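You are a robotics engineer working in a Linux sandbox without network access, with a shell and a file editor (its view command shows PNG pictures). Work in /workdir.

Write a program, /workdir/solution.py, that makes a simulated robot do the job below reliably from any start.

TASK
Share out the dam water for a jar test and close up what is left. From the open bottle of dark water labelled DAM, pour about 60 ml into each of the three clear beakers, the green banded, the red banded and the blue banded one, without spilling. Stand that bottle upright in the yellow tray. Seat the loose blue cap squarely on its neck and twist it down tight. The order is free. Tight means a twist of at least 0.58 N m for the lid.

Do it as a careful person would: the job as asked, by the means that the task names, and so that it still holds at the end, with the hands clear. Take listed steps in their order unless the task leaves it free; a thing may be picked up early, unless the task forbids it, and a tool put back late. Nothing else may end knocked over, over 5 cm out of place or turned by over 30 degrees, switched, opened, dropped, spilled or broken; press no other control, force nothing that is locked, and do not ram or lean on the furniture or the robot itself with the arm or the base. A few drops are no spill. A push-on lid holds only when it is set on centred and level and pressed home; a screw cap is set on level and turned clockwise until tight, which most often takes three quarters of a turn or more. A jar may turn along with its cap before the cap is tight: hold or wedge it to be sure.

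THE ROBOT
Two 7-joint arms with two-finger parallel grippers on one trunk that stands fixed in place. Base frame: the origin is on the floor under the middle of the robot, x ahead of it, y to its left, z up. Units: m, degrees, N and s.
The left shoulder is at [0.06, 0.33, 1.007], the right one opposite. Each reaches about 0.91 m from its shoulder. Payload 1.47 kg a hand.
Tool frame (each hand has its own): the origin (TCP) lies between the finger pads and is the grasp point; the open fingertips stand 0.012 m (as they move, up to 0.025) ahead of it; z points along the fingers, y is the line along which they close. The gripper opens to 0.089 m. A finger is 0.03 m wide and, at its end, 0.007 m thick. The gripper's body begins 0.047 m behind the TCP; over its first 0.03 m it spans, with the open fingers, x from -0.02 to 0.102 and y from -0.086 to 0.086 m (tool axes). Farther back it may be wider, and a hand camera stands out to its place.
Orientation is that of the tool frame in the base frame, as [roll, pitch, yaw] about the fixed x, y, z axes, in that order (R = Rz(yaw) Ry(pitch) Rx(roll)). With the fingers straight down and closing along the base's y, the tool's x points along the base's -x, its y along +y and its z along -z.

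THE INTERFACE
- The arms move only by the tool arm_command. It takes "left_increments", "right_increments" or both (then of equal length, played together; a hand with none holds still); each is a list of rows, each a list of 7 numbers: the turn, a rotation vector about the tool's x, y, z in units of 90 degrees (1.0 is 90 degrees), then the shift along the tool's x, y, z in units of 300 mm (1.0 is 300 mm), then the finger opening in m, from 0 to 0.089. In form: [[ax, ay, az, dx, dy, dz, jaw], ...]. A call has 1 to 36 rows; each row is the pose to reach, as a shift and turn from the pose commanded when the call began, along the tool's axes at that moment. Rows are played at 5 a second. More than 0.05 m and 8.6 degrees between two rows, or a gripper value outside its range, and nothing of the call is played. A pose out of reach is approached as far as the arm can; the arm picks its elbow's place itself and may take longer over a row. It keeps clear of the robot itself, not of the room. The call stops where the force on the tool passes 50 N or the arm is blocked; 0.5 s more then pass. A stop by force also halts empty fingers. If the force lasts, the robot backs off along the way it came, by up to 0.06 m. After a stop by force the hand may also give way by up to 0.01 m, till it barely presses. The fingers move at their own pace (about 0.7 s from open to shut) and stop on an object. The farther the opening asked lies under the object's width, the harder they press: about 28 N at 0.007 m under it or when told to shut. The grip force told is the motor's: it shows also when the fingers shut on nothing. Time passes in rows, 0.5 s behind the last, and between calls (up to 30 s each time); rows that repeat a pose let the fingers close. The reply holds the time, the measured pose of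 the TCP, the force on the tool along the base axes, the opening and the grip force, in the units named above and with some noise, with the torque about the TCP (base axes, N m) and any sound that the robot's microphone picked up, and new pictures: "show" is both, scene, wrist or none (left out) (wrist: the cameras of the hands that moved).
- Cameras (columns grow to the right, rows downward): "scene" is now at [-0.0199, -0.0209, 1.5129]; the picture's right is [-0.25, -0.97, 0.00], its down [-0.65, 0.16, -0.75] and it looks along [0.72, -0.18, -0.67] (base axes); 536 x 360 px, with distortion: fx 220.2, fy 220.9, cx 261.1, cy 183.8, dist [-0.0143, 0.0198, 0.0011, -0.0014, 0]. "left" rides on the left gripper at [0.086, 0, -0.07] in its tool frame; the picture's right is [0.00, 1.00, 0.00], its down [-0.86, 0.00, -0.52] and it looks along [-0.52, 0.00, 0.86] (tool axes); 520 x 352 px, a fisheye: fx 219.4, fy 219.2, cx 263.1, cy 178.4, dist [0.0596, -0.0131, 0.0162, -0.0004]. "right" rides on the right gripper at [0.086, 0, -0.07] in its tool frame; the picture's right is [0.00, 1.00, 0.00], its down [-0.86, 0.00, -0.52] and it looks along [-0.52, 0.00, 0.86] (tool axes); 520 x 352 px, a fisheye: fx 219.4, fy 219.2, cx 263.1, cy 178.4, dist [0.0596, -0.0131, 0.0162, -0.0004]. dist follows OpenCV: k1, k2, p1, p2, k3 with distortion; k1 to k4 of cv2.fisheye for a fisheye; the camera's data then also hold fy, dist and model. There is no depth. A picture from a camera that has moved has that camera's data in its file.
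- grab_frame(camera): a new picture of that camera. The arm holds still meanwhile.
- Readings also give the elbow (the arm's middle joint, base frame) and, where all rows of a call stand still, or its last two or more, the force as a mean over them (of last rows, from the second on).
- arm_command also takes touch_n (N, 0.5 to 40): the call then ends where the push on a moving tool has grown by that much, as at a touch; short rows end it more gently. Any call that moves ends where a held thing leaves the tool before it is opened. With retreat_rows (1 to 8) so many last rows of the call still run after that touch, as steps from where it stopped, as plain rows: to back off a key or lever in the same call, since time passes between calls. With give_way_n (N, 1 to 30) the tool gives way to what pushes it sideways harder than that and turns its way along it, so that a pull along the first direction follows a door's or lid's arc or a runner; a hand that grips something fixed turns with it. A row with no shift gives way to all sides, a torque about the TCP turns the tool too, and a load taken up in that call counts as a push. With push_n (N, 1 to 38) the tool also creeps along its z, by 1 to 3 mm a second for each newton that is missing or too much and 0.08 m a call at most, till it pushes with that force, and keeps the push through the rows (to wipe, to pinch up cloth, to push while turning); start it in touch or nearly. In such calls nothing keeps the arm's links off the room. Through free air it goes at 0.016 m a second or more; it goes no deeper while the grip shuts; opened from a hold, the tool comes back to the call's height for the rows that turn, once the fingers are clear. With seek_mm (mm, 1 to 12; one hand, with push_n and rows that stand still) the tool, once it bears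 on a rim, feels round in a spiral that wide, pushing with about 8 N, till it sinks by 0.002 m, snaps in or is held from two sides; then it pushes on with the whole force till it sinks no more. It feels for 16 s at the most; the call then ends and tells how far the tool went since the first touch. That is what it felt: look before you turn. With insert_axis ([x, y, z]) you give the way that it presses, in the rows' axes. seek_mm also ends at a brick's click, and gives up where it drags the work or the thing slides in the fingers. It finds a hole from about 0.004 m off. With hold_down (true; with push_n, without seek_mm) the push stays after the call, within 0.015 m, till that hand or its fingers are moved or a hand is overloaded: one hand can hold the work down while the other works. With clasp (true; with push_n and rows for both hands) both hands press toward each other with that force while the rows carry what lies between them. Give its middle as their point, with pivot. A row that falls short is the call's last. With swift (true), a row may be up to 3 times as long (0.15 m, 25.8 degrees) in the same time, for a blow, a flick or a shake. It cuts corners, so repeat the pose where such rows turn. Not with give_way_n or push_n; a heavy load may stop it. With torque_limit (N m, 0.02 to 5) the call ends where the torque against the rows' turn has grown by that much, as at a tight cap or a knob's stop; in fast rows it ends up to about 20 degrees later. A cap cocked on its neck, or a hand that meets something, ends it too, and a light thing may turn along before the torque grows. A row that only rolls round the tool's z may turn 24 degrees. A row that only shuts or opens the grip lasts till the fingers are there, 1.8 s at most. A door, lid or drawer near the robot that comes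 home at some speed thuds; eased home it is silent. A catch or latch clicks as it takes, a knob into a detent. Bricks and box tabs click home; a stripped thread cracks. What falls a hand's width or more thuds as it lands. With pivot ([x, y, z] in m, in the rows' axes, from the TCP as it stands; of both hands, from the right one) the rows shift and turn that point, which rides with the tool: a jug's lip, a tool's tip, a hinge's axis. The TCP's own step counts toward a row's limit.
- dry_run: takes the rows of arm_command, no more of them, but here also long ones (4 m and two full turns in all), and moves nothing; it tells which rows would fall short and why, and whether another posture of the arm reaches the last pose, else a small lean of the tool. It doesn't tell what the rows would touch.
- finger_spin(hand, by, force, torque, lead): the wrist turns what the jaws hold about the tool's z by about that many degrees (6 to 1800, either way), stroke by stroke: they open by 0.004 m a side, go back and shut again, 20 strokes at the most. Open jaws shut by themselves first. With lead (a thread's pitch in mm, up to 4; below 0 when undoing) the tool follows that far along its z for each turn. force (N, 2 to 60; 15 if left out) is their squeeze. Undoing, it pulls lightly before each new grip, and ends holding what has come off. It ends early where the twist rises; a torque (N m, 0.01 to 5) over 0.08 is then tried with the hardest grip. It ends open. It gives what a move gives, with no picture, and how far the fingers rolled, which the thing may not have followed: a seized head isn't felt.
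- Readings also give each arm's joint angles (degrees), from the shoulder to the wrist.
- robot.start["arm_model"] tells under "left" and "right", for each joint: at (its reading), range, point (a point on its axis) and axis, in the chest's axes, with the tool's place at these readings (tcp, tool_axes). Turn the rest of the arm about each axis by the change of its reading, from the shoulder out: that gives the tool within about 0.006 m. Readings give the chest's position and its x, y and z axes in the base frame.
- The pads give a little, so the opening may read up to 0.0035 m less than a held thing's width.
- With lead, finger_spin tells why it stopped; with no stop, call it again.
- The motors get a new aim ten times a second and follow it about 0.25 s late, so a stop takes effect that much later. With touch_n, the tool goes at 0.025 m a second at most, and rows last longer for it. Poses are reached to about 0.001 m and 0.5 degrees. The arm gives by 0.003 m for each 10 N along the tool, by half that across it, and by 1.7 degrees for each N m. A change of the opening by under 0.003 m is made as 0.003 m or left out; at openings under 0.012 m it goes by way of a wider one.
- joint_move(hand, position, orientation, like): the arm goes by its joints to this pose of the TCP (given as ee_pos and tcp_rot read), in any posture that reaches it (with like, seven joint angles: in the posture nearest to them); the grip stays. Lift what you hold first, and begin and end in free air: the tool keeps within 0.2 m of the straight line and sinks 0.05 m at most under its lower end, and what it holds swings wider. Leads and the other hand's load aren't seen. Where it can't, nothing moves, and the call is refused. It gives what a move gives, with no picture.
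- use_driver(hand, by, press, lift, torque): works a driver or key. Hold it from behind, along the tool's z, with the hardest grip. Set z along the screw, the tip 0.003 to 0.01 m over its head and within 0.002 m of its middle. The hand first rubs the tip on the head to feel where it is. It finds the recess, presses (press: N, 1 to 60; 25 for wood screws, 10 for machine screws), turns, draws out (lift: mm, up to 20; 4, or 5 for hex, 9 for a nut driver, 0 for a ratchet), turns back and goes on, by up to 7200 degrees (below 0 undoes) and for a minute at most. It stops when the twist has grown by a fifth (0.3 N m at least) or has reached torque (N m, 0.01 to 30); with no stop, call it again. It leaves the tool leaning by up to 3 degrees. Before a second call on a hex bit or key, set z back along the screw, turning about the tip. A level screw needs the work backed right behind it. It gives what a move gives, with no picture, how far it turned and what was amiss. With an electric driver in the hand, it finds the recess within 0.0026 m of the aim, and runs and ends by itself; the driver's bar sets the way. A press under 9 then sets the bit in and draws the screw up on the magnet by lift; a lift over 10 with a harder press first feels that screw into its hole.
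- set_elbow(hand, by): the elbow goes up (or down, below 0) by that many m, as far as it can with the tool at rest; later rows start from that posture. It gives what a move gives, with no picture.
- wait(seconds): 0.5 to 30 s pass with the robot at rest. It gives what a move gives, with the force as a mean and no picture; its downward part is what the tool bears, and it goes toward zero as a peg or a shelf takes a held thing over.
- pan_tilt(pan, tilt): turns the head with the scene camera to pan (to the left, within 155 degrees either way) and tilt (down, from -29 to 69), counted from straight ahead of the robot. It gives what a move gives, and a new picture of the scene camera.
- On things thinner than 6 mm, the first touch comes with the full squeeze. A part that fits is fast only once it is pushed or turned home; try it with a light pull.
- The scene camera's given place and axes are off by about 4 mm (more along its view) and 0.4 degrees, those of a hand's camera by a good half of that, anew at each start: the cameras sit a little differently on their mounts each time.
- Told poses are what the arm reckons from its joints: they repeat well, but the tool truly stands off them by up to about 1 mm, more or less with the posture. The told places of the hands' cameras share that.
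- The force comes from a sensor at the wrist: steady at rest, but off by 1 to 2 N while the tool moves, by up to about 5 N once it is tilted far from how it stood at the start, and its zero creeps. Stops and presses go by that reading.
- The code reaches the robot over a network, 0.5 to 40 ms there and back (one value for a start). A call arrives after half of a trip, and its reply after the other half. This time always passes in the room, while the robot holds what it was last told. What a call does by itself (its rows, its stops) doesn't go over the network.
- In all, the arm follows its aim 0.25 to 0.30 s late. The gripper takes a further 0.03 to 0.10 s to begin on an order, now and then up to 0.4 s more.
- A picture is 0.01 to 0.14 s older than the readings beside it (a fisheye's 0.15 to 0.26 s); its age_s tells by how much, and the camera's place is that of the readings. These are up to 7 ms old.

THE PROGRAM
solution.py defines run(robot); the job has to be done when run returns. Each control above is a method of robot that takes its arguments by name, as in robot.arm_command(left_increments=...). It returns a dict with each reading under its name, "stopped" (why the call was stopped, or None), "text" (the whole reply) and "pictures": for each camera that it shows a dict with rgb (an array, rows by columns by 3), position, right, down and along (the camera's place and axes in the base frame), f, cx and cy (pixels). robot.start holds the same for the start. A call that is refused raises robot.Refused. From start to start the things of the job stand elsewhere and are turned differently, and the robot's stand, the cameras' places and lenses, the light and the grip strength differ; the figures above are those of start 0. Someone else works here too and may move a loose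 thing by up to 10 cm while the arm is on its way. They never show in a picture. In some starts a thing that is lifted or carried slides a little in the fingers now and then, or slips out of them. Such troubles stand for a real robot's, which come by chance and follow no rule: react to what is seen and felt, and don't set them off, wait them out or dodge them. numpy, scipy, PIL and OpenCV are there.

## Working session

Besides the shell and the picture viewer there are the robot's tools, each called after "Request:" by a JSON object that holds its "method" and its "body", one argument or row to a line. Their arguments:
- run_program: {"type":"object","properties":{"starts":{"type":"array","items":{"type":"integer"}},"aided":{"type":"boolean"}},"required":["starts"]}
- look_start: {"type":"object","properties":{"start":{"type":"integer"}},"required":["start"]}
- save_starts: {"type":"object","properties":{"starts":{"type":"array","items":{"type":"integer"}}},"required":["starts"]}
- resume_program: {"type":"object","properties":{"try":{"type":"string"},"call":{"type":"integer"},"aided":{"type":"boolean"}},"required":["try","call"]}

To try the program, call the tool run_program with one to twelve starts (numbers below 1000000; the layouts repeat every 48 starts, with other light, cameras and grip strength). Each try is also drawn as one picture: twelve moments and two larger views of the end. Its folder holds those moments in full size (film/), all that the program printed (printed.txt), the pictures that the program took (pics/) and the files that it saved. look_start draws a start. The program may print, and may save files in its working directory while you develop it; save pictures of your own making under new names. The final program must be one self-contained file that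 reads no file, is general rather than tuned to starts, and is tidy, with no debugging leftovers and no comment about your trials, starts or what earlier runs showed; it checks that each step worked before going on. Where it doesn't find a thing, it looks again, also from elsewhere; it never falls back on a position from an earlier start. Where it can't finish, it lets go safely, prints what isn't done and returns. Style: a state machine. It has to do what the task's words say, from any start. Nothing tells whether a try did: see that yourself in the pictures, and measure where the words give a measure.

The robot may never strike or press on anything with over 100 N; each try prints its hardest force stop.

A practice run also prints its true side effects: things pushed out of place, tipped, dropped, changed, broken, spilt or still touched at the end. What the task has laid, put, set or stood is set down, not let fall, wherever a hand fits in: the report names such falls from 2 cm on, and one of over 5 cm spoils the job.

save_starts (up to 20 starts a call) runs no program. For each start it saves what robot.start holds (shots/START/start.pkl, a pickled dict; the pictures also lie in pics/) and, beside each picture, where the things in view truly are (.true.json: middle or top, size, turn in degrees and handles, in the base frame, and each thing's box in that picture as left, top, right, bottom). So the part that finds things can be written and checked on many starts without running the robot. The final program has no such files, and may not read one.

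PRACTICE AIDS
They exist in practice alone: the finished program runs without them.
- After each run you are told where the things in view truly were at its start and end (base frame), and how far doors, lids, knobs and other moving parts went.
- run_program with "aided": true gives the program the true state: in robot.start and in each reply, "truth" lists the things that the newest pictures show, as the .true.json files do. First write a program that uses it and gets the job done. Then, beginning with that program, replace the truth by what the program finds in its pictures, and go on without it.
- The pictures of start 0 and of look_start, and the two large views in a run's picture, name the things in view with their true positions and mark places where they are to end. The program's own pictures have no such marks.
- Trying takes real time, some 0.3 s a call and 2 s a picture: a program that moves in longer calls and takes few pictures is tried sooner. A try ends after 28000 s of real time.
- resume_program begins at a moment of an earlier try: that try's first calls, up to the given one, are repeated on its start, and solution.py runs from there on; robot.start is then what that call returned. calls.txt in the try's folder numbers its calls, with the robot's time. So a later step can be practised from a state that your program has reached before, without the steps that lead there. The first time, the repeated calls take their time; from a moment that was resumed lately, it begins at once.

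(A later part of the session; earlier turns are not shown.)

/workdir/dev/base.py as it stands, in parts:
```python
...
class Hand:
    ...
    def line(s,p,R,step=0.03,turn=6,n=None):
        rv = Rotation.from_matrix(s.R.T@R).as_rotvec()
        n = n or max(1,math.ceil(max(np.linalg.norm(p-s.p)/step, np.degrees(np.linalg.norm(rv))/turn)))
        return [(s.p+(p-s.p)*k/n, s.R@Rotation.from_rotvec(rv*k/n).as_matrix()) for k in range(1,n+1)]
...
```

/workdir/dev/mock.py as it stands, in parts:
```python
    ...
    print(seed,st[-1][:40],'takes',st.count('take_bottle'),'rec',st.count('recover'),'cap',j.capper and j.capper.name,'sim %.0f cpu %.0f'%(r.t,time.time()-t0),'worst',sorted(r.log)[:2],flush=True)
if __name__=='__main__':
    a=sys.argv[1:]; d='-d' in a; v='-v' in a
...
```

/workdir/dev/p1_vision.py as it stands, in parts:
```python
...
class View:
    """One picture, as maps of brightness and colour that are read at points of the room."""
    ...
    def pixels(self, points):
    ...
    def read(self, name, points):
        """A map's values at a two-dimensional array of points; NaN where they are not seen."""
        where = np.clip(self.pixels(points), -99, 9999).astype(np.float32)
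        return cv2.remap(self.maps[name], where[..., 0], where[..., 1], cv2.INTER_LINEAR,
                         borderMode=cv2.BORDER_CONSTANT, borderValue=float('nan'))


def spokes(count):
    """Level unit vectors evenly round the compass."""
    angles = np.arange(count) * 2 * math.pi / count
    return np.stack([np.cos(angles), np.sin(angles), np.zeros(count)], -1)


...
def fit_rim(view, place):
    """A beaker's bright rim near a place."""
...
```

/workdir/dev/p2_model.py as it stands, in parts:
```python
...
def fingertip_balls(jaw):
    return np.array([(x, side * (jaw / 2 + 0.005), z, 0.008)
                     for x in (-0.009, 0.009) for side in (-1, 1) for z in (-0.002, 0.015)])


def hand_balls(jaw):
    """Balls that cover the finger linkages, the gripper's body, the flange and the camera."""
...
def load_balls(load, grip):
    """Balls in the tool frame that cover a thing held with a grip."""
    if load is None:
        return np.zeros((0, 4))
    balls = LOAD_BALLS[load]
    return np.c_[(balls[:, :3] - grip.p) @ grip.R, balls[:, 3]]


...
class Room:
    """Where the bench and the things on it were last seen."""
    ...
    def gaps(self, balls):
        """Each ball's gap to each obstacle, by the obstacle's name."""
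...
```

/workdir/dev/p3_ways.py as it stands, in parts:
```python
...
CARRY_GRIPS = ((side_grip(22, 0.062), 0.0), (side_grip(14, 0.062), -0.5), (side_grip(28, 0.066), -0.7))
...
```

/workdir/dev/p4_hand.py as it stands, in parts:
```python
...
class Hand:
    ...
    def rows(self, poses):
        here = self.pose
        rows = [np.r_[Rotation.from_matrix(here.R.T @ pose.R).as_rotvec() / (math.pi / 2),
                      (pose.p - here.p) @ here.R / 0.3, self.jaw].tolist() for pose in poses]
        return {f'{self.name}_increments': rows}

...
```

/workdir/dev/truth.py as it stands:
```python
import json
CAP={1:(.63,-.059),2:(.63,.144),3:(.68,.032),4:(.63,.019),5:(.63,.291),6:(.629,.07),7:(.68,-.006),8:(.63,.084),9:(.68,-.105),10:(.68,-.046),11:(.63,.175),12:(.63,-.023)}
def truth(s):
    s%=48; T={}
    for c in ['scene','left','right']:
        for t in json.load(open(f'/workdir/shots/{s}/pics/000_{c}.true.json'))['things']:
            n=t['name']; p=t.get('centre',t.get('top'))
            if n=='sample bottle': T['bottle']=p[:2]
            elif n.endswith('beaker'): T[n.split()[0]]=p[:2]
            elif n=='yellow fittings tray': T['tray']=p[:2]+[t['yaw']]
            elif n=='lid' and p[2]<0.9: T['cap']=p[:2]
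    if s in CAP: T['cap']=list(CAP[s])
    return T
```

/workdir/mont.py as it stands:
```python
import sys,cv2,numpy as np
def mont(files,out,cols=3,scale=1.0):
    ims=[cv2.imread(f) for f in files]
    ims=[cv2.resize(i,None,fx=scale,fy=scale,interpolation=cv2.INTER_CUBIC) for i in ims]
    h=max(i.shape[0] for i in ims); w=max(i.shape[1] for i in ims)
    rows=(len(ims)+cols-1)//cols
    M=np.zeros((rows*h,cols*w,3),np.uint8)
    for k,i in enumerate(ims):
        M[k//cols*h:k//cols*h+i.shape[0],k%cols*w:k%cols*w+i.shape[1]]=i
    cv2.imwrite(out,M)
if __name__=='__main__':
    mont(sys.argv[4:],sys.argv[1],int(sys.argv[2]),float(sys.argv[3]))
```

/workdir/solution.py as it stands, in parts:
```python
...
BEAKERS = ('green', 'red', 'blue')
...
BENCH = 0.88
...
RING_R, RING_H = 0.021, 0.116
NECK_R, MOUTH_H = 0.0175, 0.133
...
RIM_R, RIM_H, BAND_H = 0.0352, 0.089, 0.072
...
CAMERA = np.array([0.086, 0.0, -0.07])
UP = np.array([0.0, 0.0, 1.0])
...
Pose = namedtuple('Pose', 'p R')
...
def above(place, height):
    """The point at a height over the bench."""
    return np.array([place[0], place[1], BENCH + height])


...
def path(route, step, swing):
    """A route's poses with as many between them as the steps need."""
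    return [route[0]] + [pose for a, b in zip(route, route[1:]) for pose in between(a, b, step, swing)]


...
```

Request:
{"method": "run_program", "body": {
  "starts": [1,2,3,5],
  "aided": true
}}

```text
start 1: the program ran to its end; ended at 514 s after 314 calls; force stops 0; side effects: bottle dam is still touched; picture: runs/011_start1/film.png
truly, at the start (base frame, m): sample bottle middle [0.663, -0.169, 0.946], turned 88.0 degrees; green banded beaker middle [0.756, -0.246, 0.925], turned 14.0 degrees; red banded beaker middle [0.775, -0.414, 0.925], turned 158.0 degrees; blue banded beaker middle [0.659, -0.46, 0.925], turned -142.0 degrees; yellow fittings tray top [0.695, 0.281, 0.883], turned -98.0 degrees; lid middle [0.63, -0.059, 0.888], turned 0.0 degrees; lid middle [0.9, 0.096, 1.008], turned -90.0 degrees; fittings tray middle [0.695, 0.281, 0.9], turned -98.0 degrees; lid middle [0.9, 0.201, 1.008], turned -90.0 degrees; pH four buffer bottle middle [0.9, 0.096, 0.946], turned -90.0 degrees
truly, at the end (base frame, m): sample bottle middle [0.6, -0.18, 0.946], turned 93.0 degrees; green banded beaker middle [0.756, -0.246, 0.925], turned 14.0 degrees; red banded beaker middle [0.775, -0.414, 0.925], turned 158.0 degrees; blue banded beaker middle [0.659, -0.46, 0.925], turned -142.0 degrees; yellow fittings tray top [0.695, 0.281, 0.883], turned -98.0 degrees; lid middle [0.593, -0.331, 0.888], turned -49.0 degrees; sample vial middle [0.9, -0.16, 0.922], turned -90.0 degrees; sample vial middle [0.9, -0.225, 0.922], turned -90.0 degrees; sample vial middle [0.9, -0.095, 0.922], turned -90.0 degrees; sample vial middle [0.9, -0.03, 0.922], turned -90.0 degrees; ball valve handle middle [0.88, -0.38, 0.94], turned to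 -0.0 degrees (shut 0.0, open 90.0); ball valve middle [0.88, -0.38, 0.902], turned -80.0 degrees; pH four buffer bottle middle [0.9, 0.096, 0.946], turned -90.0 degrees; lid middle [0.9, 0.096, 1.008], turned -90.0 degrees; thread tape middle [0.87, -0.5, 0.888], turned 139.0 degrees
truly, parts that move: ball valve handle turns from 0 (shut) to 90 (open) degrees: -0 at the start, -0 to -0 on the way, -0 at the end; turbidity meter read button slides from 0 (shut) to 3 (open) mm: -0 at the start, -0 to -0 on the way, -0 at the end; pump rollers turns from 0 (shut) to 360 (open) degrees: -0 at the start, -0 to -0 on the way, -0 at the end; dosing pump dose dial turns from 0 (shut) to 120 (open) degrees: -0 at the start, -0 to -0 on the way, -0 at the end; elbows drawer slides from 0 (shut) to 368 (open) mm: 0 at the start, 0 to 0 on the way, 0 at the end; turbidity meter zero button slides from 0 (shut) to 3 (open) mm: -0 at the start, -0 to -0 on the way, -0 at the end; turbidity meter power button slides from 0 (shut) to 3 (open) mm: -0 at the start, -0 to -0 on the way, -0 at the end
survey
take_bottle
  the bottle holds about 262 ml
pour
  red: tilt 64.1, seen 0.0, both 240
  red: tilt 69.0, seen 9.987690301683555, both 228
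  red: tilt 72.5, seen 23.40852955236136, both 219
  red: tilt 75.3, seen 54.63954461023536, both 229
  red: tilt 75.8, seen 63.12482466394386, both 233
pour
  blue: tilt 78.4, seen 0.0, both 148
  blue: tilt 81.0, seen 14.0019073979454, both 140
  blue: tilt 83.5, seen 40.01837253460789, both 144
  blue: tilt 85.3, seen 58.47939913528135, both 147
pour
  the green is not in sight
recover
survey
take_bottle
pour
  green: tilt 88.1, seen 0.0, both 67
  green: tilt 91.1, seen 18.567190278615644, both 64
  green: tilt 94.5, seen 44.865859577691374, both 68
  green: tilt 96.9, seen 87.34903824972517, both 99
pour
set_down
take_cap
steady_bottle
seat_cap
  the bottle is not in sight
recover
survey
take_cap
steady_bottle
seat_cap
  the bottle is not in sight
recover
survey
take_cap
steady_bottle
seat_cap
  the bottle is not in sight
recover
survey
take_cap
steady_bottle
seat_cap
  the bottle is not in sight
recover
survey
take_cap
steady_bottle
seat_cap
  the bottle is not in sight
recover
  it found no way there; nothing moved
Not done: the cap is not tight; the bottle is not in the tray
shares {'green': 87.34903824972517, 'red': 63.12482466394386, 'blue': 58.47939913528135}
side views failed Refused('it found no way there; nothing moved')

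start 2: the program ran to its end; ended at 555 s after 332 calls; force stops 0; side effects: spilled 9 ml or g; something was spilt; picture: runs/011_start2/film.png
truly, at the start (base frame, m): sample bottle middle [0.76, 0.255, 0.946], turned 2.0 degrees; green banded beaker middle [0.757, -0.057, 0.925], turned -81.0 degrees; red banded beaker middle [0.592, -0.216, 0.925], turned -60.0 degrees; blue banded beaker middle [0.711, -0.185, 0.925], turned -166.0 degrees; yellow fittings tray top [0.727, 0.557, 0.883], turned 83.0 degrees
truly, at the end (base frame, m): sample bottle middle [0.595, 0.268, 0.946], turned -36.0 degrees; green banded beaker middle [0.759, -0.062, 0.925], turned -79.0 degrees; red banded beaker middle [0.592, -0.216, 0.925], turned -60.0 degrees; blue banded beaker middle [0.711, -0.185, 0.925], turned -166.0 degrees; yellow fittings tray top [0.727, 0.557, 0.883], turned 83.0 degrees; ball valve handle middle [0.88, -0.38, 0.94], turned to -0.0 degrees (shut 0.0, open 90.0); ball valve middle [0.88, -0.38, 0.902], turned -80.0 degrees; sample vial middle [0.9, -0.225, 0.922], turned -90.0 degrees; sample vial middle [0.9, -0.16, 0.922], turned -90.0 degrees; thread tape middle [0.87, -0.5, 0.888], turned 139.0 degrees; sample vial middle [0.9, -0.095, 0.922], turned -90.0 degrees; sample vial middle [0.9, -0.03, 0.922], turned -90.0 degrees; pump rollers middle [1.115, -0.28, 1.045], turned to -0.0 degrees (shut 0.0, open 360.0)
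truly, parts that move: acidity meter read button slides from 0 (shut) to 3 (open) mm: -0 at the start, -0 to -0 on the way, -0 at the end; electrode arm slides from 0 (shut) to 90 (open) mm: 0.1 at the start, 0.1 to 0.1 on the way, 0.1 at the end; turbidity meter power button slides from 0 (shut) to 3 (open) mm: -0 at the start, -0 to -0 on the way, -0 at the end; turbidity meter zero button slides from 0 (shut) to 3 (open) mm: -0 at the start, -0 to -0 on the way, -0 at the end; acidity meter power button slides from 0 (shut) to 3 (open) mm: -0 at the start, -0 to -0 on the way, -0 at the end; turbidity meter read button slides from 0 (shut) to 3 (open) mm: -0 at the start, -0 to -0 on the way, -0 at the end; vials drawer slides from 0 (shut) to 368 (open) mm: 0 at the start, 0 to 0 on the way, 0 at the end; ball valve handle turns from 0 (shut) to 90 (open) degrees: -0 at the start, -0 to -0 on the way, -0 at the end
survey
take_bottle
  the bottle holds about 253 ml
pour
  the green is not in sight
recover
survey
take_bottle
pour
  blue: tilt 66.4, seen 0.0, both 231
  blue: tilt 70.7, seen 8.257520963037894, both 217
  blue: tilt 73.7, seen 43.06227834055499, both 230
  blue: tilt 75.3, seen 51.759794280642794, both 226
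  blue: tilt 76.1, seen 66.36110249318737, both 234
pour
  green: tilt 78.7, seen 43.794613505467616, both 190
  green: tilt 80.1, seen 70.04332411385528, both 204
pour
  red: tilt 82.6, seen 0.0, both 112
  red: tilt 85.2, seen 26.79996988009868, both 117
  red: tilt 88.0, seen 50.23140072640749, both 118
  red: tilt 88.9, seen 59.5744974822764, both 120
pour
set_down
take_cap
steady_bottle
seat_cap
  the bottle is not in sight
recover
survey
take_cap
steady_bottle
seat_cap
  the bottle is not in sight
recover
survey
take_cap
steady_bottle
seat_cap
  the bottle is not in sight
recover
survey
take_cap
steady_bottle
seat_cap
  the bottle is not in sight
recover
survey
take_cap
steady_bottle
seat_cap
  the bottle is not in sight
recover
recover
Not done: the cap is not tight; the bottle is not in the tray
shares {'green': 70.04332411385528, 'red': 59.5744974822764, 'blue': 66.36110249318737}

start 3: the program ran to its end; ended at 372 s after 227 calls; force stops 0; side effects: none; picture: runs/011_start3/film.png
truly, at the start (base frame, m): sample bottle middle [0.837, 0.069, 0.946], turned 40.0 degrees; green banded beaker middle [0.8, -0.107, 0.925], turned 156.0 degrees; red banded beaker middle [0.689, -0.47, 0.925], turned -174.0 degrees; blue banded beaker middle [0.801, -0.303, 0.925], turned -84.0 degrees; yellow fittings tray top [0.74, 0.401, 0.883], turned -109.0 degrees
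truly, at the end (base frame, m): sample bottle middle [0.656, 0.161, 0.946], turned 37.0 degrees; green banded beaker middle [0.8, -0.107, 0.925], turned 156.0 degrees; red banded beaker middle [0.689, -0.47, 0.925], turned -174.0 degrees; blue banded beaker middle [0.801, -0.303, 0.925], turned -85.0 degrees; yellow fittings tray top [0.74, 0.401, 0.883], turned -109.0 degrees; sample vial middle [0.95, -0.225, 0.922], turned -90.0 degrees; ball valve handle middle [0.93, -0.38, 0.94], turned to -0.0 degrees (shut 0.0, open 90.0); sample vial middle [0.95, -0.16, 0.922], turned -90.0 degrees; lid middle [0.649, 0.018, 0.888], turned 158.0 degrees; ball valve middle [0.93, -0.38, 0.902], turned -80.0 degrees; sample vial middle [0.95, -0.095, 0.922], turned -90.0 degrees; sample vial middle [0.95, -0.03, 0.922], turned -90.0 degrees; thread tape middle [0.92, -0.5, 0.888], turned 139.0 degrees
truly, parts that move: turbidity meter power button slides from 0 (shut) to 3 (open) mm: -0 at the start, -0 to -0 on the way, -0 at the end; turbidity meter zero button slides from 0 (shut) to 3 (open) mm: -0 at the start, -0 to -0 on the way, -0 at the end; turbidity meter read button slides from 0 (shut) to 3 (open) mm: -0 at the start, -0 to -0 on the way, -0 at the end; ball valve handle turns from 0 (shut) to 90 (open) degrees: -0 at the start, -0 to -0 on the way, -0 at the end; elbows drawer slides from 0 (shut) to 368 (open) mm: 0 at the start, 0 to 0 on the way, 0 at the end; pump rollers turns from 0 (shut) to 360 (open) degrees: -0 at the start, -0 to -0 on the way, -0 at the end; dosing pump dose dial turns from 0 (shut) to 120 (open) degrees: -0 at the start, -0 to -0 on the way, -0 at the end
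survey
take_bottle
  the bottle holds about 207 ml
pour
  red: tilt 74.0, seen 37.161306249350666, both 222
  red: tilt 76.1, seen 67.26759005087654, both 235
pour
  blue: tilt 78.7, seen 0.0, both 146
  blue: tilt 81.2, seen 28.681075435092268, both 152
  blue: tilt 83.8, seen 47.431032174294984, both 149
  blue: tilt 84.9, seen 58.42677878479039, both 151
pour
  green: tilt 87.6, seen 0.0, both 70
  green: tilt 90.6, seen 28.23980598581215, both 77
  green: tilt 93.9, seen 52.496744723790314, both 79
  green: tilt 94.9, seen 53.60916487236047, both 74
  green: tilt 95.8, seen 64.93992865049847, both 81
pour
set_down
take_cap
steady_bottle
seat_cap
seat_cap
  the bottle is not in sight
recover
survey
take_cap
steady_bottle
seat_cap
seat_cap
  the bottle is not in sight
recover
survey
take_cap
steady_bottle
seat_cap
recover
Not done: the cap is not tight; the bottle is not in the tray
shares {'green': 64.93992865049847, 'red': 67.26759005087654, 'blue': 58.42677878479039}

start 5: the program ran to its end; ended at 549 s after 329 calls; force stops 0; side effects: spilled 19 ml or g; something was spilt; picture: runs/011_start5/film.png
truly, at the start (base frame, m): sample bottle middle [0.698, 0.397, 0.946], turned 48.0 degrees; green banded beaker middle [0.693, -0.032, 0.925], turned -85.0 degrees; red banded beaker middle [0.725, -0.182, 0.925], turned -165.0 degrees; blue banded beaker middle [0.612, 0.123, 0.925], turned 17.0 degrees; yellow fittings tray top [0.675, 0.624, 0.883], turned -97.0 degrees
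truly, at the end (base frame, m): sample bottle middle [0.595, -0.009, 0.946], turned -20.0 degrees; green banded beaker middle [0.714, -0.041, 0.925], turned -96.0 degrees; red banded beaker middle [0.725, -0.182, 0.925], turned -165.0 degrees; blue banded beaker middle [0.614, 0.123, 0.925], turned 18.0 degrees; yellow fittings tray top [0.675, 0.624, 0.883], turned -97.0 degrees; lid middle [0.625, 0.334, 0.888], turned 117.0 degrees; fittings tray middle [0.675, 0.624, 0.9], turned -97.0 degrees
truly, parts that move: vials drawer slides from 0 (shut) to 368 (open) mm: 0 at the start, 0 to 0 on the way, 0 at the end; acidity meter read button slides from 0 (shut) to 3 (open) mm: -0 at the start, -0 to -0 on the way, -0 at the end; acidity meter power button slides from 0 (shut) to 3 (open) mm: -0 at the start, -0 to -0 on the way, -0 at the end; ball valve handle turns from 0 (shut) to 90 (open) degrees: -0 at the start, -0 to -0 on the way, -0 at the end; pump rollers turns from 0 (shut) to 360 (open) degrees: -0 at the start, -0 to -0 on the way, -0 at the end; dosing pump dose dial turns from 0 (shut) to 120 (open) degrees: -0 at the start, -0 to -0 on the way, -0 at the end; elbows drawer slides from 0 (shut) to 368 (open) mm: 0 at the start, 0 to 0 on the way, 0 at the end; turbidity meter read button slides from 0 (shut) to 3 (open) mm: -0 at the start, -0 to -0 on the way, -0 at the end
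survey
take_bottle
  the bottle holds about 267 ml
pour
  the red is not in sight
recover
survey
take_bottle
pour
  blue: tilt 62.8, seen 0.0, both 245
  blue: tilt 68.1, seen 5.055895538377035, both 228
  blue: tilt 71.9, seen 34.02553972809252, both 235
  blue: tilt 74.4, seen 54.15805456618702, both 236
  blue: tilt 75.0, seen 58.45845706586281, both 236
pour
  red: tilt 77.6, seen 2.1327581091240195, both 157
  red: tilt 80.1, seen 18.39091442877593, both 152
  red: tilt 82.7, seen 49.76292225142579, both 161
  red: tilt 83.6, seen 64.80498991507547, both 168
pour
  green: tilt 86.2, seen None, both 104
  green: tilt 89.0, seen 0.0, both 60
  green: tilt 92.1, seen None, both 60
  green: tilt 95.9, seen None, both 60
  green: tilt 99.1, seen 0.0, both 4
  green: tilt 100.0, seen None, both 4
pour
pour
  green: tilt 100.0, seen 69.56085041609795, both 70
pour
set_down
take_cap
steady_bottle
seat_cap
  the bottle is not in sight
recover
survey
take_cap
steady_bottle
seat_cap
  the left hand has no clear way to the bottle
recover
survey
take_cap
steady_bottle
seat_cap
  the left hand has no clear way to the bottle
recover
survey
take_cap
steady_bottle
seat_cap
  the left hand has no clear way to the bottle
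recover
survey
take_cap
  the cap is not in sight
recover
recover
Not done: the cap is not tight; the bottle is not in the tray
shares {'green': 69.56085041609795, 'red': 64.80498991507547, 'blue': 58.45845706586281}
```

```bash
cd /workdir; ls runs/011_start5 runs/011_start5/pics | grep -v json | tr '\n' ' '; head -50 runs/011_start5/calls.txt | cut -c1-160
```

```text
runs/011_start5: calls.txt film film.png pics printed.txt side_blue.pkl side_green.pkl side_red.pkl solution.py  runs/011_start5/pics: 000_left.png 000_right.png 000_scene.png 004_right.png 005_left.png 009_left.png 012_left.png 014_left.png 027_left.png 038_left.png 045_right.png 046_left.png 050_right.png 053_right.png 056_right.png 066_right.png 072_right.png 076_right.png 079_right.png 083_right.png 087_right.png 094_right.png 100_right.png 103_right.png 107_right.png 110_right.png 116_right.png 122_right.png 126_right.png 129_right.png 132_right.png 136_right.png 139_right.png 145_right.png 149_right.png 155_right.png 165_right.png 168_left.png 172_left.png 175_left.png 183_right.png 186_right.png 188_right.png 192_left.png 199_left.png 209_right.png 210_left.png 214_left.png 218_left.png 220_left.png 228_right.png 231_right.png 233_right.png 241_left.png 251_right.png 252_left.png 255_left.png 259_left.png 262_left.png 269_right.png 272_right.png 275_right.png 282_left.png 292_right.png 293_left.png 296_left.png 300_left.png 303_left.png 310_right.png 313_right.png 315_right.png 323_left.png 333_right.png 334_left.png 337_left.png 341_left.png 343_left.png 359_left.png 365_left.png 372_right.png 1 3.7 s joint_move
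2 7.5 s joint_move
3 7.5 s grab_frame
4 7.6 s grab_frame
5 10.6 s joint_move
6 13.2 s joint_move
7 13.2 s grab_frame
8 13.6 s dry_run
9 15.5 s arm_command
10 15.6 s grab_frame
11 17.6 s arm_command
12 17.6 s grab_frame
13 20.0 s wait
14 21.5 s arm_command
15 23.7 s arm_command
16 25.7 s wait
17 26.0 s dry_run
18 26.2 s dry_run
19 26.4 s dry_run
20 34.2 s arm_command
21 35.4 s arm_command
22 35.4 s grab_frame
23 37.6 s arm_command
24 38.8 s arm_command
25 39.5 s joint_move
26 40.1 s dry_run
27 43.5 s arm_command
28 45.9 s arm_command
29 47.4 s arm_command
30 49.8 s arm_command
31 49.8 s grab_frame
32 51.3 s arm_command
33 55.3 s joint_move
34 57.7 s joint_move
35 60.1 s joint_move
36 60.1 s grab_frame
37 60.1 s grab_frame
38 63.7 s joint_move
39 66.2 s joint_move
40 66.2 s grab_frame
41 66.7 s dry_run
42 68.6 s arm_command
43 68.6 s grab_frame
44 71.7 s arm_command
45 71.7 s grab_frame
46 74.1 s wait
47 75.8 s arm_command
48 78.0 s arm_command
49 78.2 s dry_run
50 78.4 s dry_run
```

View /workdir/runs/011_start5/film.png

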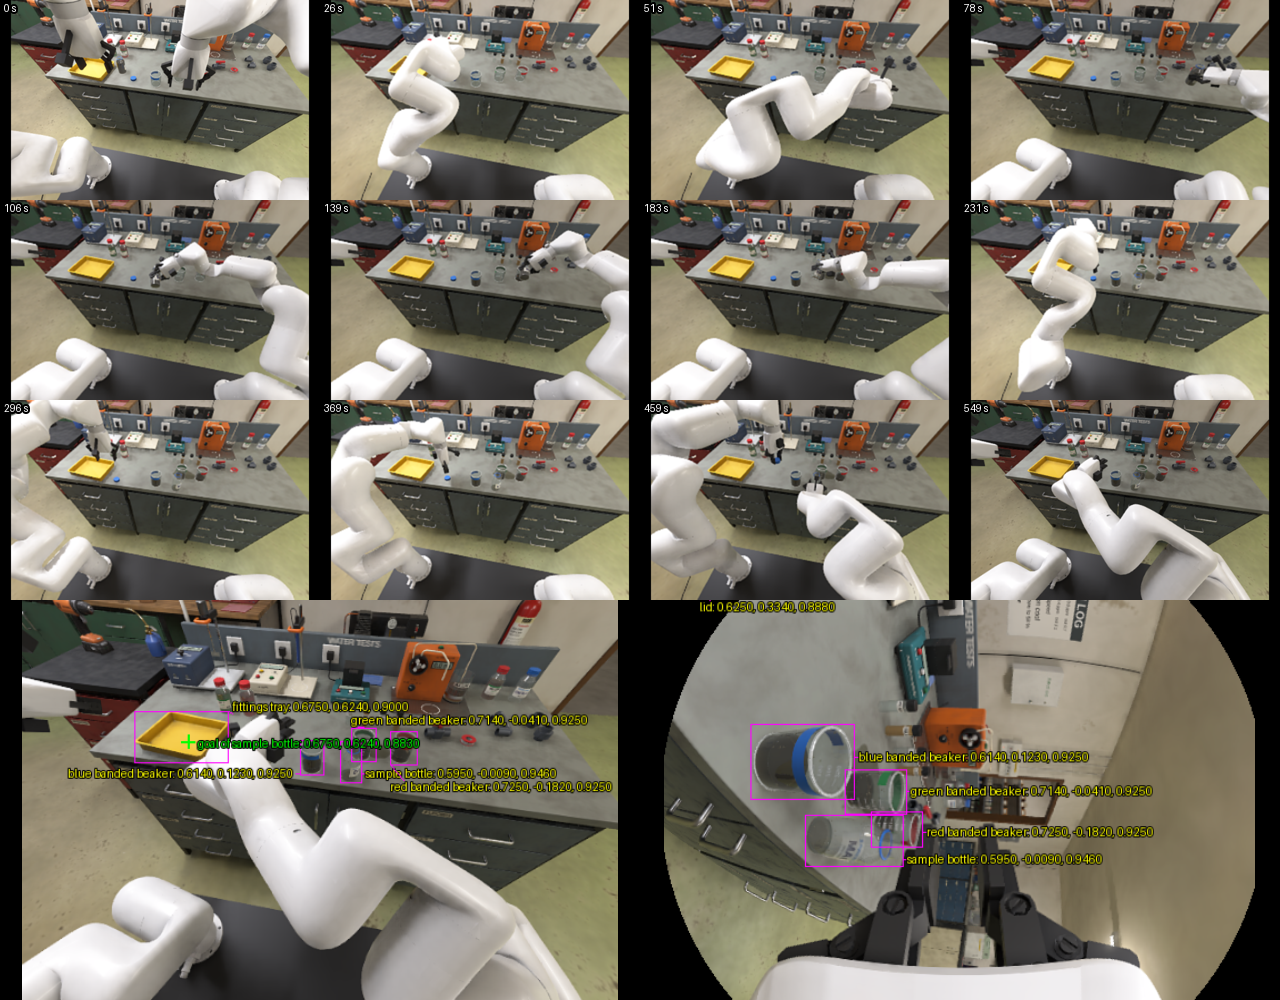

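```bash
cd /workdir/runs/011_start5/pics; python3 /workdir/mont.py /tmp/m.png 4 0.75 027_left.png 066_right.png 072_right.png 079_right.png 087_right.png 094_right.png 100_right.png 110_right.png 116_right.png 122_right.png 126_right.png 129_right.png 132_right.png 139_right.png 149_right.png 155_right.png
```

```text
(no output)
```

View /tmp/m.png

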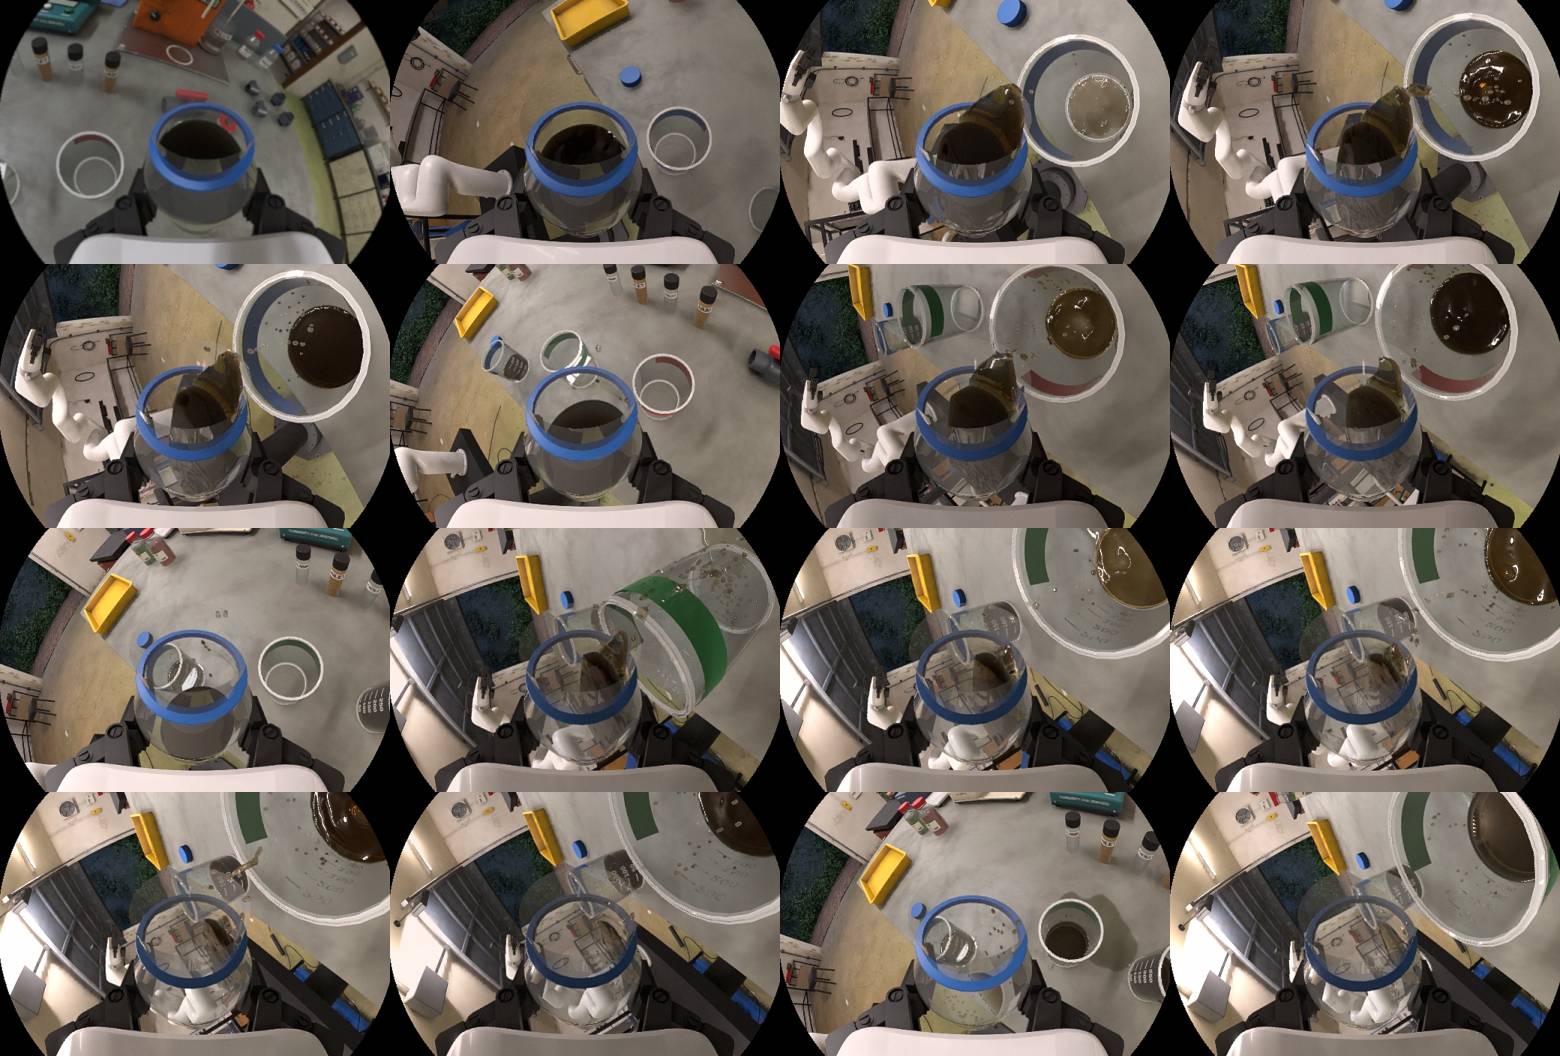

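```bash
cd /workdir/dev; cat > lib.py <<'EOF'
import json,glob,sys,time,pickle,os
from truth import truth
for f in ('p0_head.py','p1_vision.py','p2_model.py','p3_ways.py','p4_hand.py','p5_job.py'):
    exec(compile(open('/workdir/dev/'+f).read(),f,'exec'))
np.set_printoptions(precision=4,suppress=True,linewidth=160)
def load(f):
    f=f[:-4] if f.endswith('.png') else f
    p=json.load(open(f+'.json'))
    for k in ('position','right','down','along','dist'): p[k]=np.array(p[k],float)
    p['rgb']=cv2.imread(f+'.png')[:,:,::-1].copy(); return p
def tool_of(p):
    C=np.array([[0,1,0],[-0.8563,0,-0.5166],[-0.5166,0,0.8563]]).T
    R=np.array([p['right'],p['down'],p['along']]).T@C.T
    R=Rotation.from_matrix(R).as_matrix()
    return Pose(p['position']-R@CAMERA,R)
def frame_of(p,grip):
    t=tool_of(p); A=t.R@grip.R.T; return Pose(t.p-A@grip.p,A)
def own_balls(p,w,load=None,grip=None):
    t=tool_of(p); B=np.r_[fingertip_balls(w),hand_balls(w),load_balls(load,grip)]; B[:,:3]=B[:,:3]@t.R.T+t.p; return B
def draw(p,pts,col=(0,255,0),im=None,sc=2):
    if im is None: im=cv2.resize(p['rgb'][:,:,::-1].copy(),None,fx=sc,fy=sc,interpolation=cv2.INTER_CUBIC)
    for u,v in View(p).pixels(pts): 
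        if abs(u)<2000 and abs(v)<2000: cv2.circle(im,(int((u+.5)*sc),int((v+.5)*sc)),1,col,-1)
    return im
EOF
cat > /tmp/t.py <<'EOF'
import sys; sys.path.insert(0,'/workdir/dev')
from lib import *
d='/workdir/runs/011_start5/pics/'; T=truth(5); g=CARRY_GRIPS[0][0]; ims=[]
for n,b in (('072','blue'),('087','blue'),('100','red'),('110','red'),('122','green'),('126','green')):
    p=load(d+n+'_right'); t=tool_of(p); f=frame_of(p,g); tilt=math.degrees(math.acos(f.R[2,2]))
    R=Room(); R.edge=.55; R.places={b:T[b]}
    B=own_balls(p,.058); G=R.gaps(B)[b]
    print(n,b,'tilt %.1f'%tilt,'mouth',f.p+f.R[:,2]*.133-above(T[b],0),'eye',p['position']-above(T[b],0),'min gap',G.min().round(4),G.argmin(),np.sort(G)[:4],np.argsort(G)[:4])
    im=draw(p,above(T[b],RIM_H)+spokes(60)*RIM_R); draw(p,f.p+(UP*RING_H+spokes(60)*RING_R)@f.R.T,(0,0,255),im); draw(p,f.p+(UP*MOUTH_H+spokes(60)*NECK_R)@f.R.T,(0,255,255),im); ims.append(im)
cv2.imwrite('/tmp/m.png',cv2.resize(np.vstack([np.hstack(ims[:2]),np.hstack(ims[2:4]),np.hstack(ims[4:])]),None,fx=.72,fy=.72,interpolation=cv2.INTER_AREA))
EOF
python3 /tmp/t.py
```

```text
072 blue tilt 62.9 mouth [-0.008   0.0009  0.1495] eye [ 0.0196 -0.026   0.1813] min gap 0.0079 7 [0.0079 0.0093 0.0179 0.0247] [ 7  6 12  3]
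087 blue tilt 75.0 mouth [-0.0047  0.0004  0.1403] eye [ 0.029  -0.0254  0.1666] min gap 0.0163 6 [0.0163 0.0171 0.0231 0.0298] [ 6  7 12 13]
100 red tilt 77.6 mouth [-0.0026  0.0022  0.1389] eye [ 0.0253 -0.024   0.171 ] min gap 0.0192 7 [0.0192 0.0216 0.0314 0.0371] [ 7  6 12  3]
110 red tilt 83.4 mouth [-0.0005  0.002   0.1341] eye [ 0.0304 -0.0243  0.1633] min gap 0.0217 7 [0.0217 0.0233 0.0323 0.0396] [ 7  6 12  3]
122 green tilt 86.4 mouth [-0.0004  0.0016  0.1301] eye [ 0.021  -0.0388  0.1502] min gap 0.0202 6 [0.0202 0.0228 0.0253 0.0317] [ 6  7 12 13]
126 green tilt 88.5 mouth [0.0007 0.0011 0.1306] eye [ 0.0227 -0.0396  0.1494] min gap 0.0211 6 [0.0211 0.0232 0.0264 0.0324] [ 6  7 12 13]
```

View /tmp/m.png

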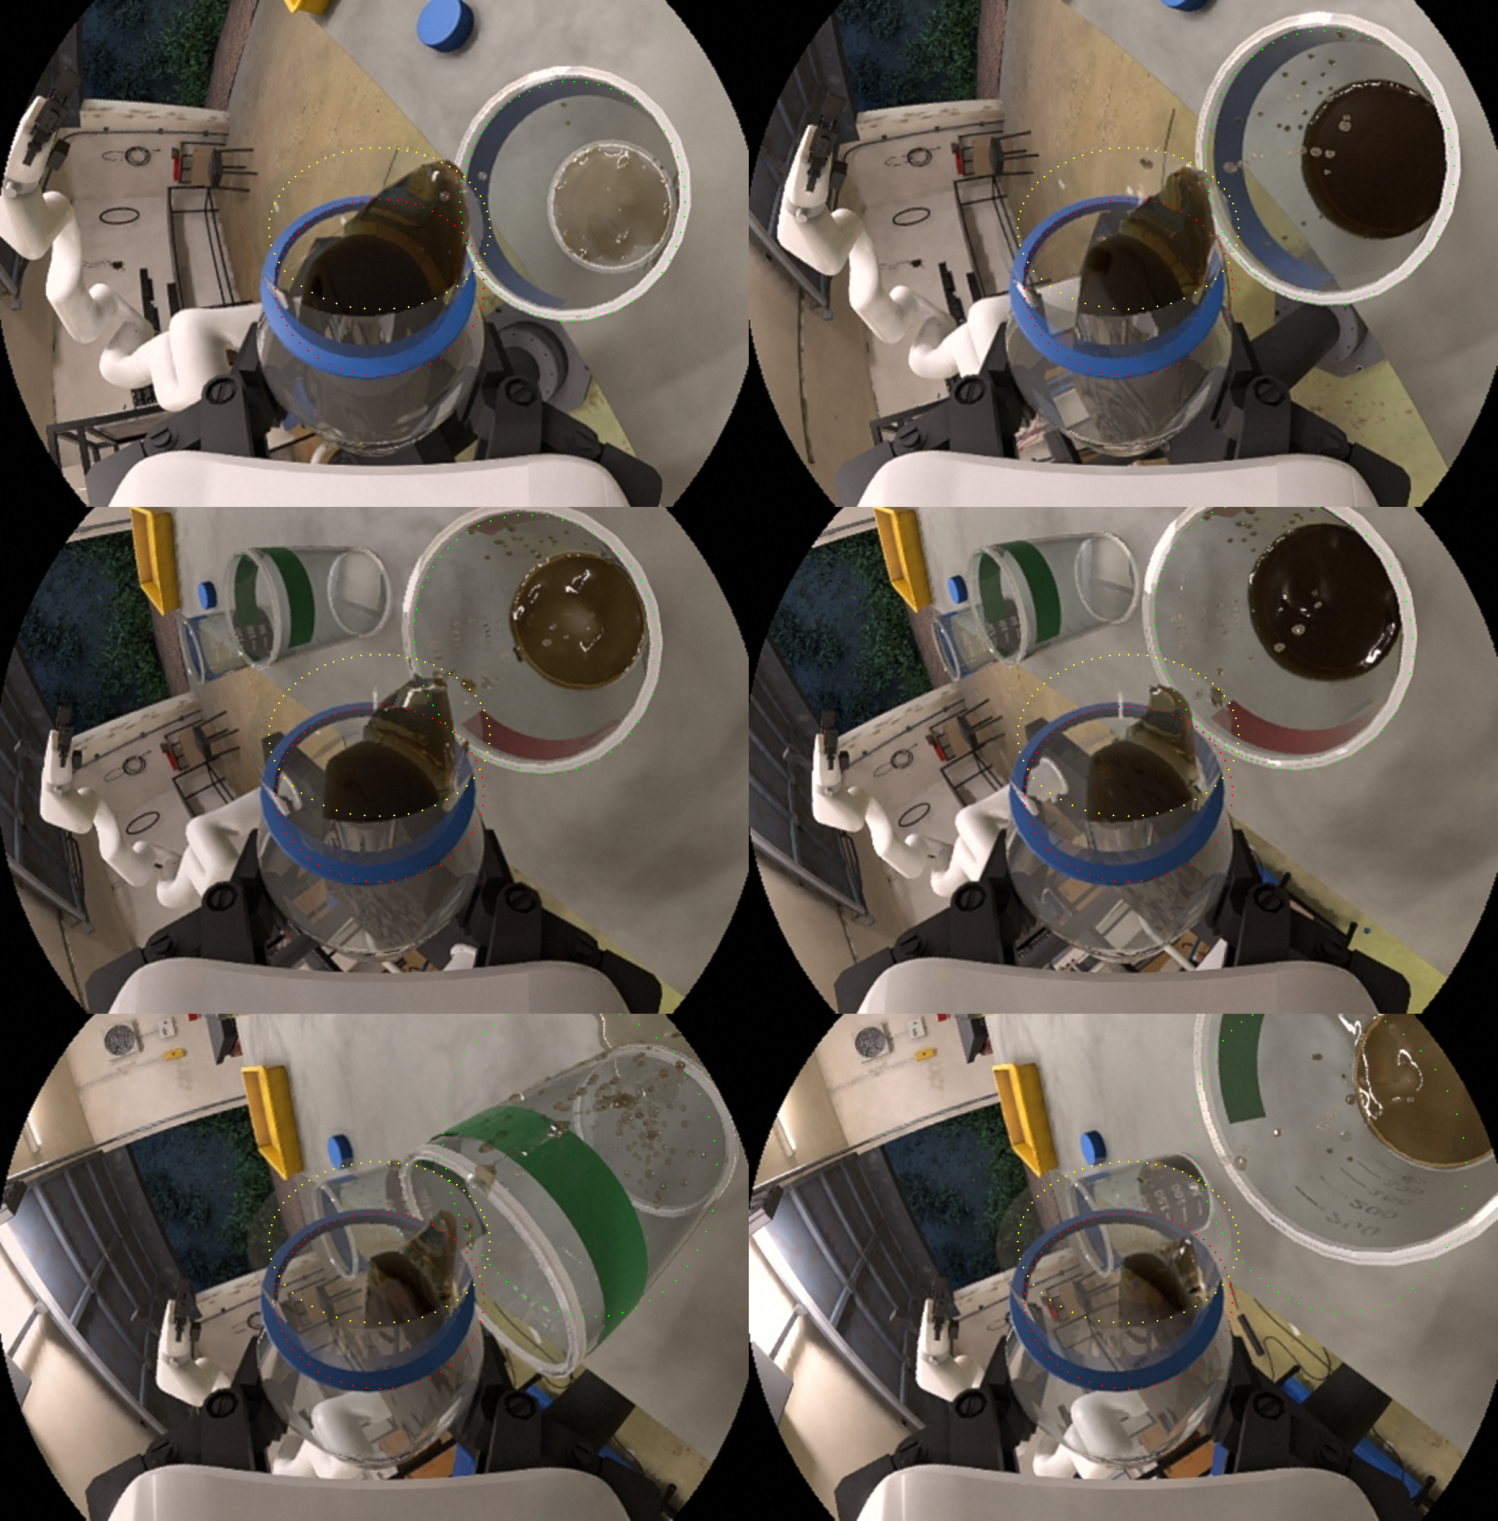

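```bash
cd /workdir/dev; cat > side.py <<'EOF'
from lib import *
def rect(f):
    p,place,est=pickle.load(open(f,'rb')); v=View(p)
    to=v.eye[:2]-place; a0=math.atan2(to[1],to[0])
    ang=a0+np.radians(np.linspace(-80,80,240)); hs=np.arange(.1,-.012,-.00025)
    P=np.stack(np.broadcast_arrays(place[0]+.0345*np.cos(ang)[None],place[1]+.0345*np.sin(ang)[None],BENCH+hs[:,None]),-1)
    w=v.pixels(P).astype(np.float32); im=cv2.remap(p['rgb'][:,:,::-1].copy(),w[...,0],w[...,1],cv2.INTER_CUBIC)
    im=np.clip(im*(150/np.percentile(im,70)),0,255).astype(np.uint8)
    for h in range(0,100,10): y=int((.1-h/1000)/.00025); cv2.line(im,(0,y),(8,y),(0,255,255))
    cv2.putText(im,'%s %.0f'%(f.split('/')[-2][-7:]+f[-9:-4],est),(2,14),0,.45,(0,255,255))
    return im
if __name__=='__main__':
    F=sys.argv[1:]; ims=[rect(f) for f in F]
    while len(ims)%6: ims.append(ims[0]*0)
    cv2.imwrite('/tmp/m.png',np.vstack([np.hstack(ims[k:k+6]) for k in range(0,len(ims),6)]))
EOF
python3 side.py ../runs/011_*/side_*.pkl; ls ../runs/011_*/side_*.pkl
```

```text
../runs/011_start2/side_blue.pkl
../runs/011_start2/side_green.pkl
../runs/011_start2/side_red.pkl
../runs/011_start3/side_blue.pkl
../runs/011_start3/side_green.pkl
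../runs/011_start3/side_red.pkl
../runs/011_start5/side_blue.pkl
../runs/011_start5/side_green.pkl
../runs/011_start5/side_red.pkl
```

View /tmp/m.png

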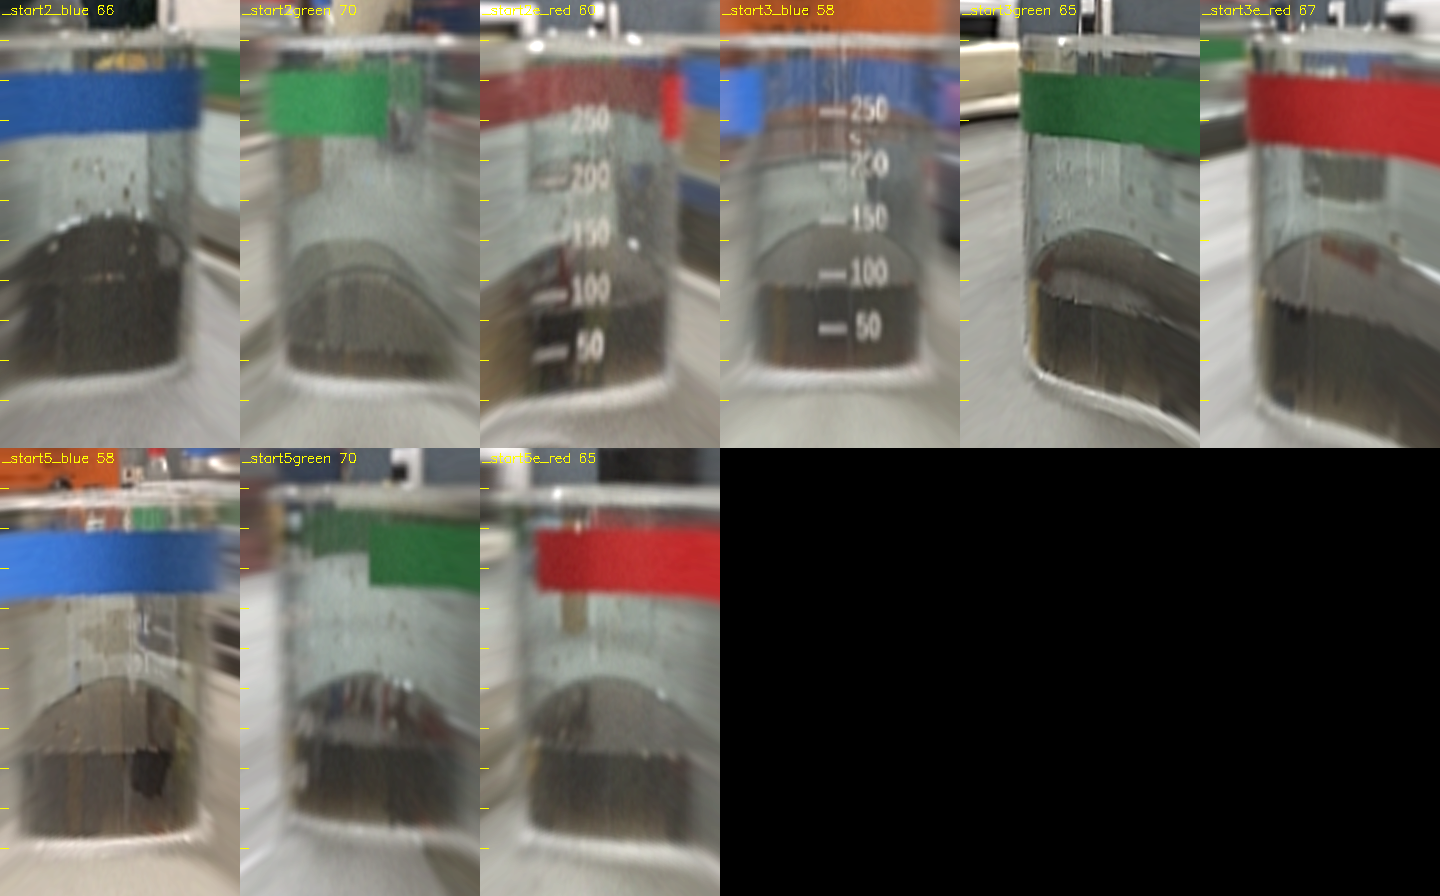

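```bash
cd /workdir/dev; cat > /tmp/t.py <<'EOF'
import sys; sys.path.insert(0,'/workdir/dev')
from lib import *
for s in (1,2,3,5):
    T=truth(s); rows={'left':[],'right':[]}
    for f in sorted(glob.glob(f'/workdir/runs/011_start{s}/pics/*t.png')):
        p=load(f); v=None
        for b in BEAKERS:
            if s in(2,5) and b=='green': continue
            d=above(T[b],RIM_H)-p['position']
            if np.linalg.norm(d)>.3 or d@p['along']<.4*np.linalg.norm(d) or -d[2]<.7*np.linalg.norm(d): continue
            v=v or View(p); c=fit_rim(v,T[b])
            if c.support>.5: rows[f[-9:-4].strip('_')].append((-d[2],c.radius,c.support,*(c.centre[:2]-T[b])))
    for h,r in rows.items():
        if r:
            r=np.array(sorted(r)); print(s,h,len(r)); print(' '.join('%.0f:%.2f'%(a[0]*1000,a[1]*1000) for a in r))
            if len(r)>4:
                k=np.linalg.lstsq(np.c_[np.ones(len(r)),1/r[:,0]],r[:,1],rcond=None)[0]; print('  r=%.5f dh=%.4f'%(k[0],k[1]/k[0]))
EOF
python3 /tmp/t.py; python3 - <<'EOF'
import sys; sys.path.insert(0,'/workdir/dev')
from lib import *
import pickle
p=load('/workdir/runs/007_start0/pics/161_right'); pickle.dump((p,np.array([.624,-.388]),244),open('/tmp/side_green.pkl','wb'))
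ims=[]
for f,pl in (('007_start0/pics/161_right',(.624,-.388,.045)),('011_start5/pics/072_right',(.612,.123,.03)),('011_start5/pics/087_right',(.612,.123,.03))):
    p=load('/workdir/runs/'+f); u,v=View(p).pixels(above(pl,pl[2])).astype(int); u=min(u,420); v=max(v,100)
    ims.append(cv2.resize(p['rgb'][v-100:v+100,u-100:u+100,::-1],None,fx=2.6,fy=2.6,interpolation=cv2.INTER_CUBIC))
cv2.imwrite('/tmp/m.png',np.hstack(ims))
EOF
```

```text
1 right 21
56:36.23 59:35.99 72:35.79 74:35.66 77:35.59 80:35.43 104:35.34 105:35.25 108:35.30 112:35.27 118:35.25 182:35.49 182:35.53 182:35.49 188:35.01 188:35.15 189:35.10 189:35.00 189:35.01 189:35.14 192:34.99
  r=0.03477 dh=0.0020
2 right 14
67:34.77 69:34.80 72:34.63 76:34.64 103:34.71 105:34.80 106:34.68 110:34.77 116:34.72 189:34.92 189:34.83 189:35.03 190:34.69 190:34.82
  r=0.03491 dh=-0.0004
3 right 16
58:35.69 59:35.70 60:35.54 65:35.33 69:35.18 73:35.15 74:34.93 77:34.87 80:34.76 84:34.38 85:34.29 190:34.47 190:34.57 191:34.42 191:34.32 227:34.21
  r=0.03380 dh=0.0027
5 left 3
178:34.09 181:34.84 191:34.30
5 right 14
74:35.98 76:36.09 77:36.00 78:36.24 78:36.15 81:36.21 82:35.98 87:36.31 92:36.14 184:35.52 185:35.05 186:36.46 186:35.81 189:35.50
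  r=0.03537 dh=0.0017
```

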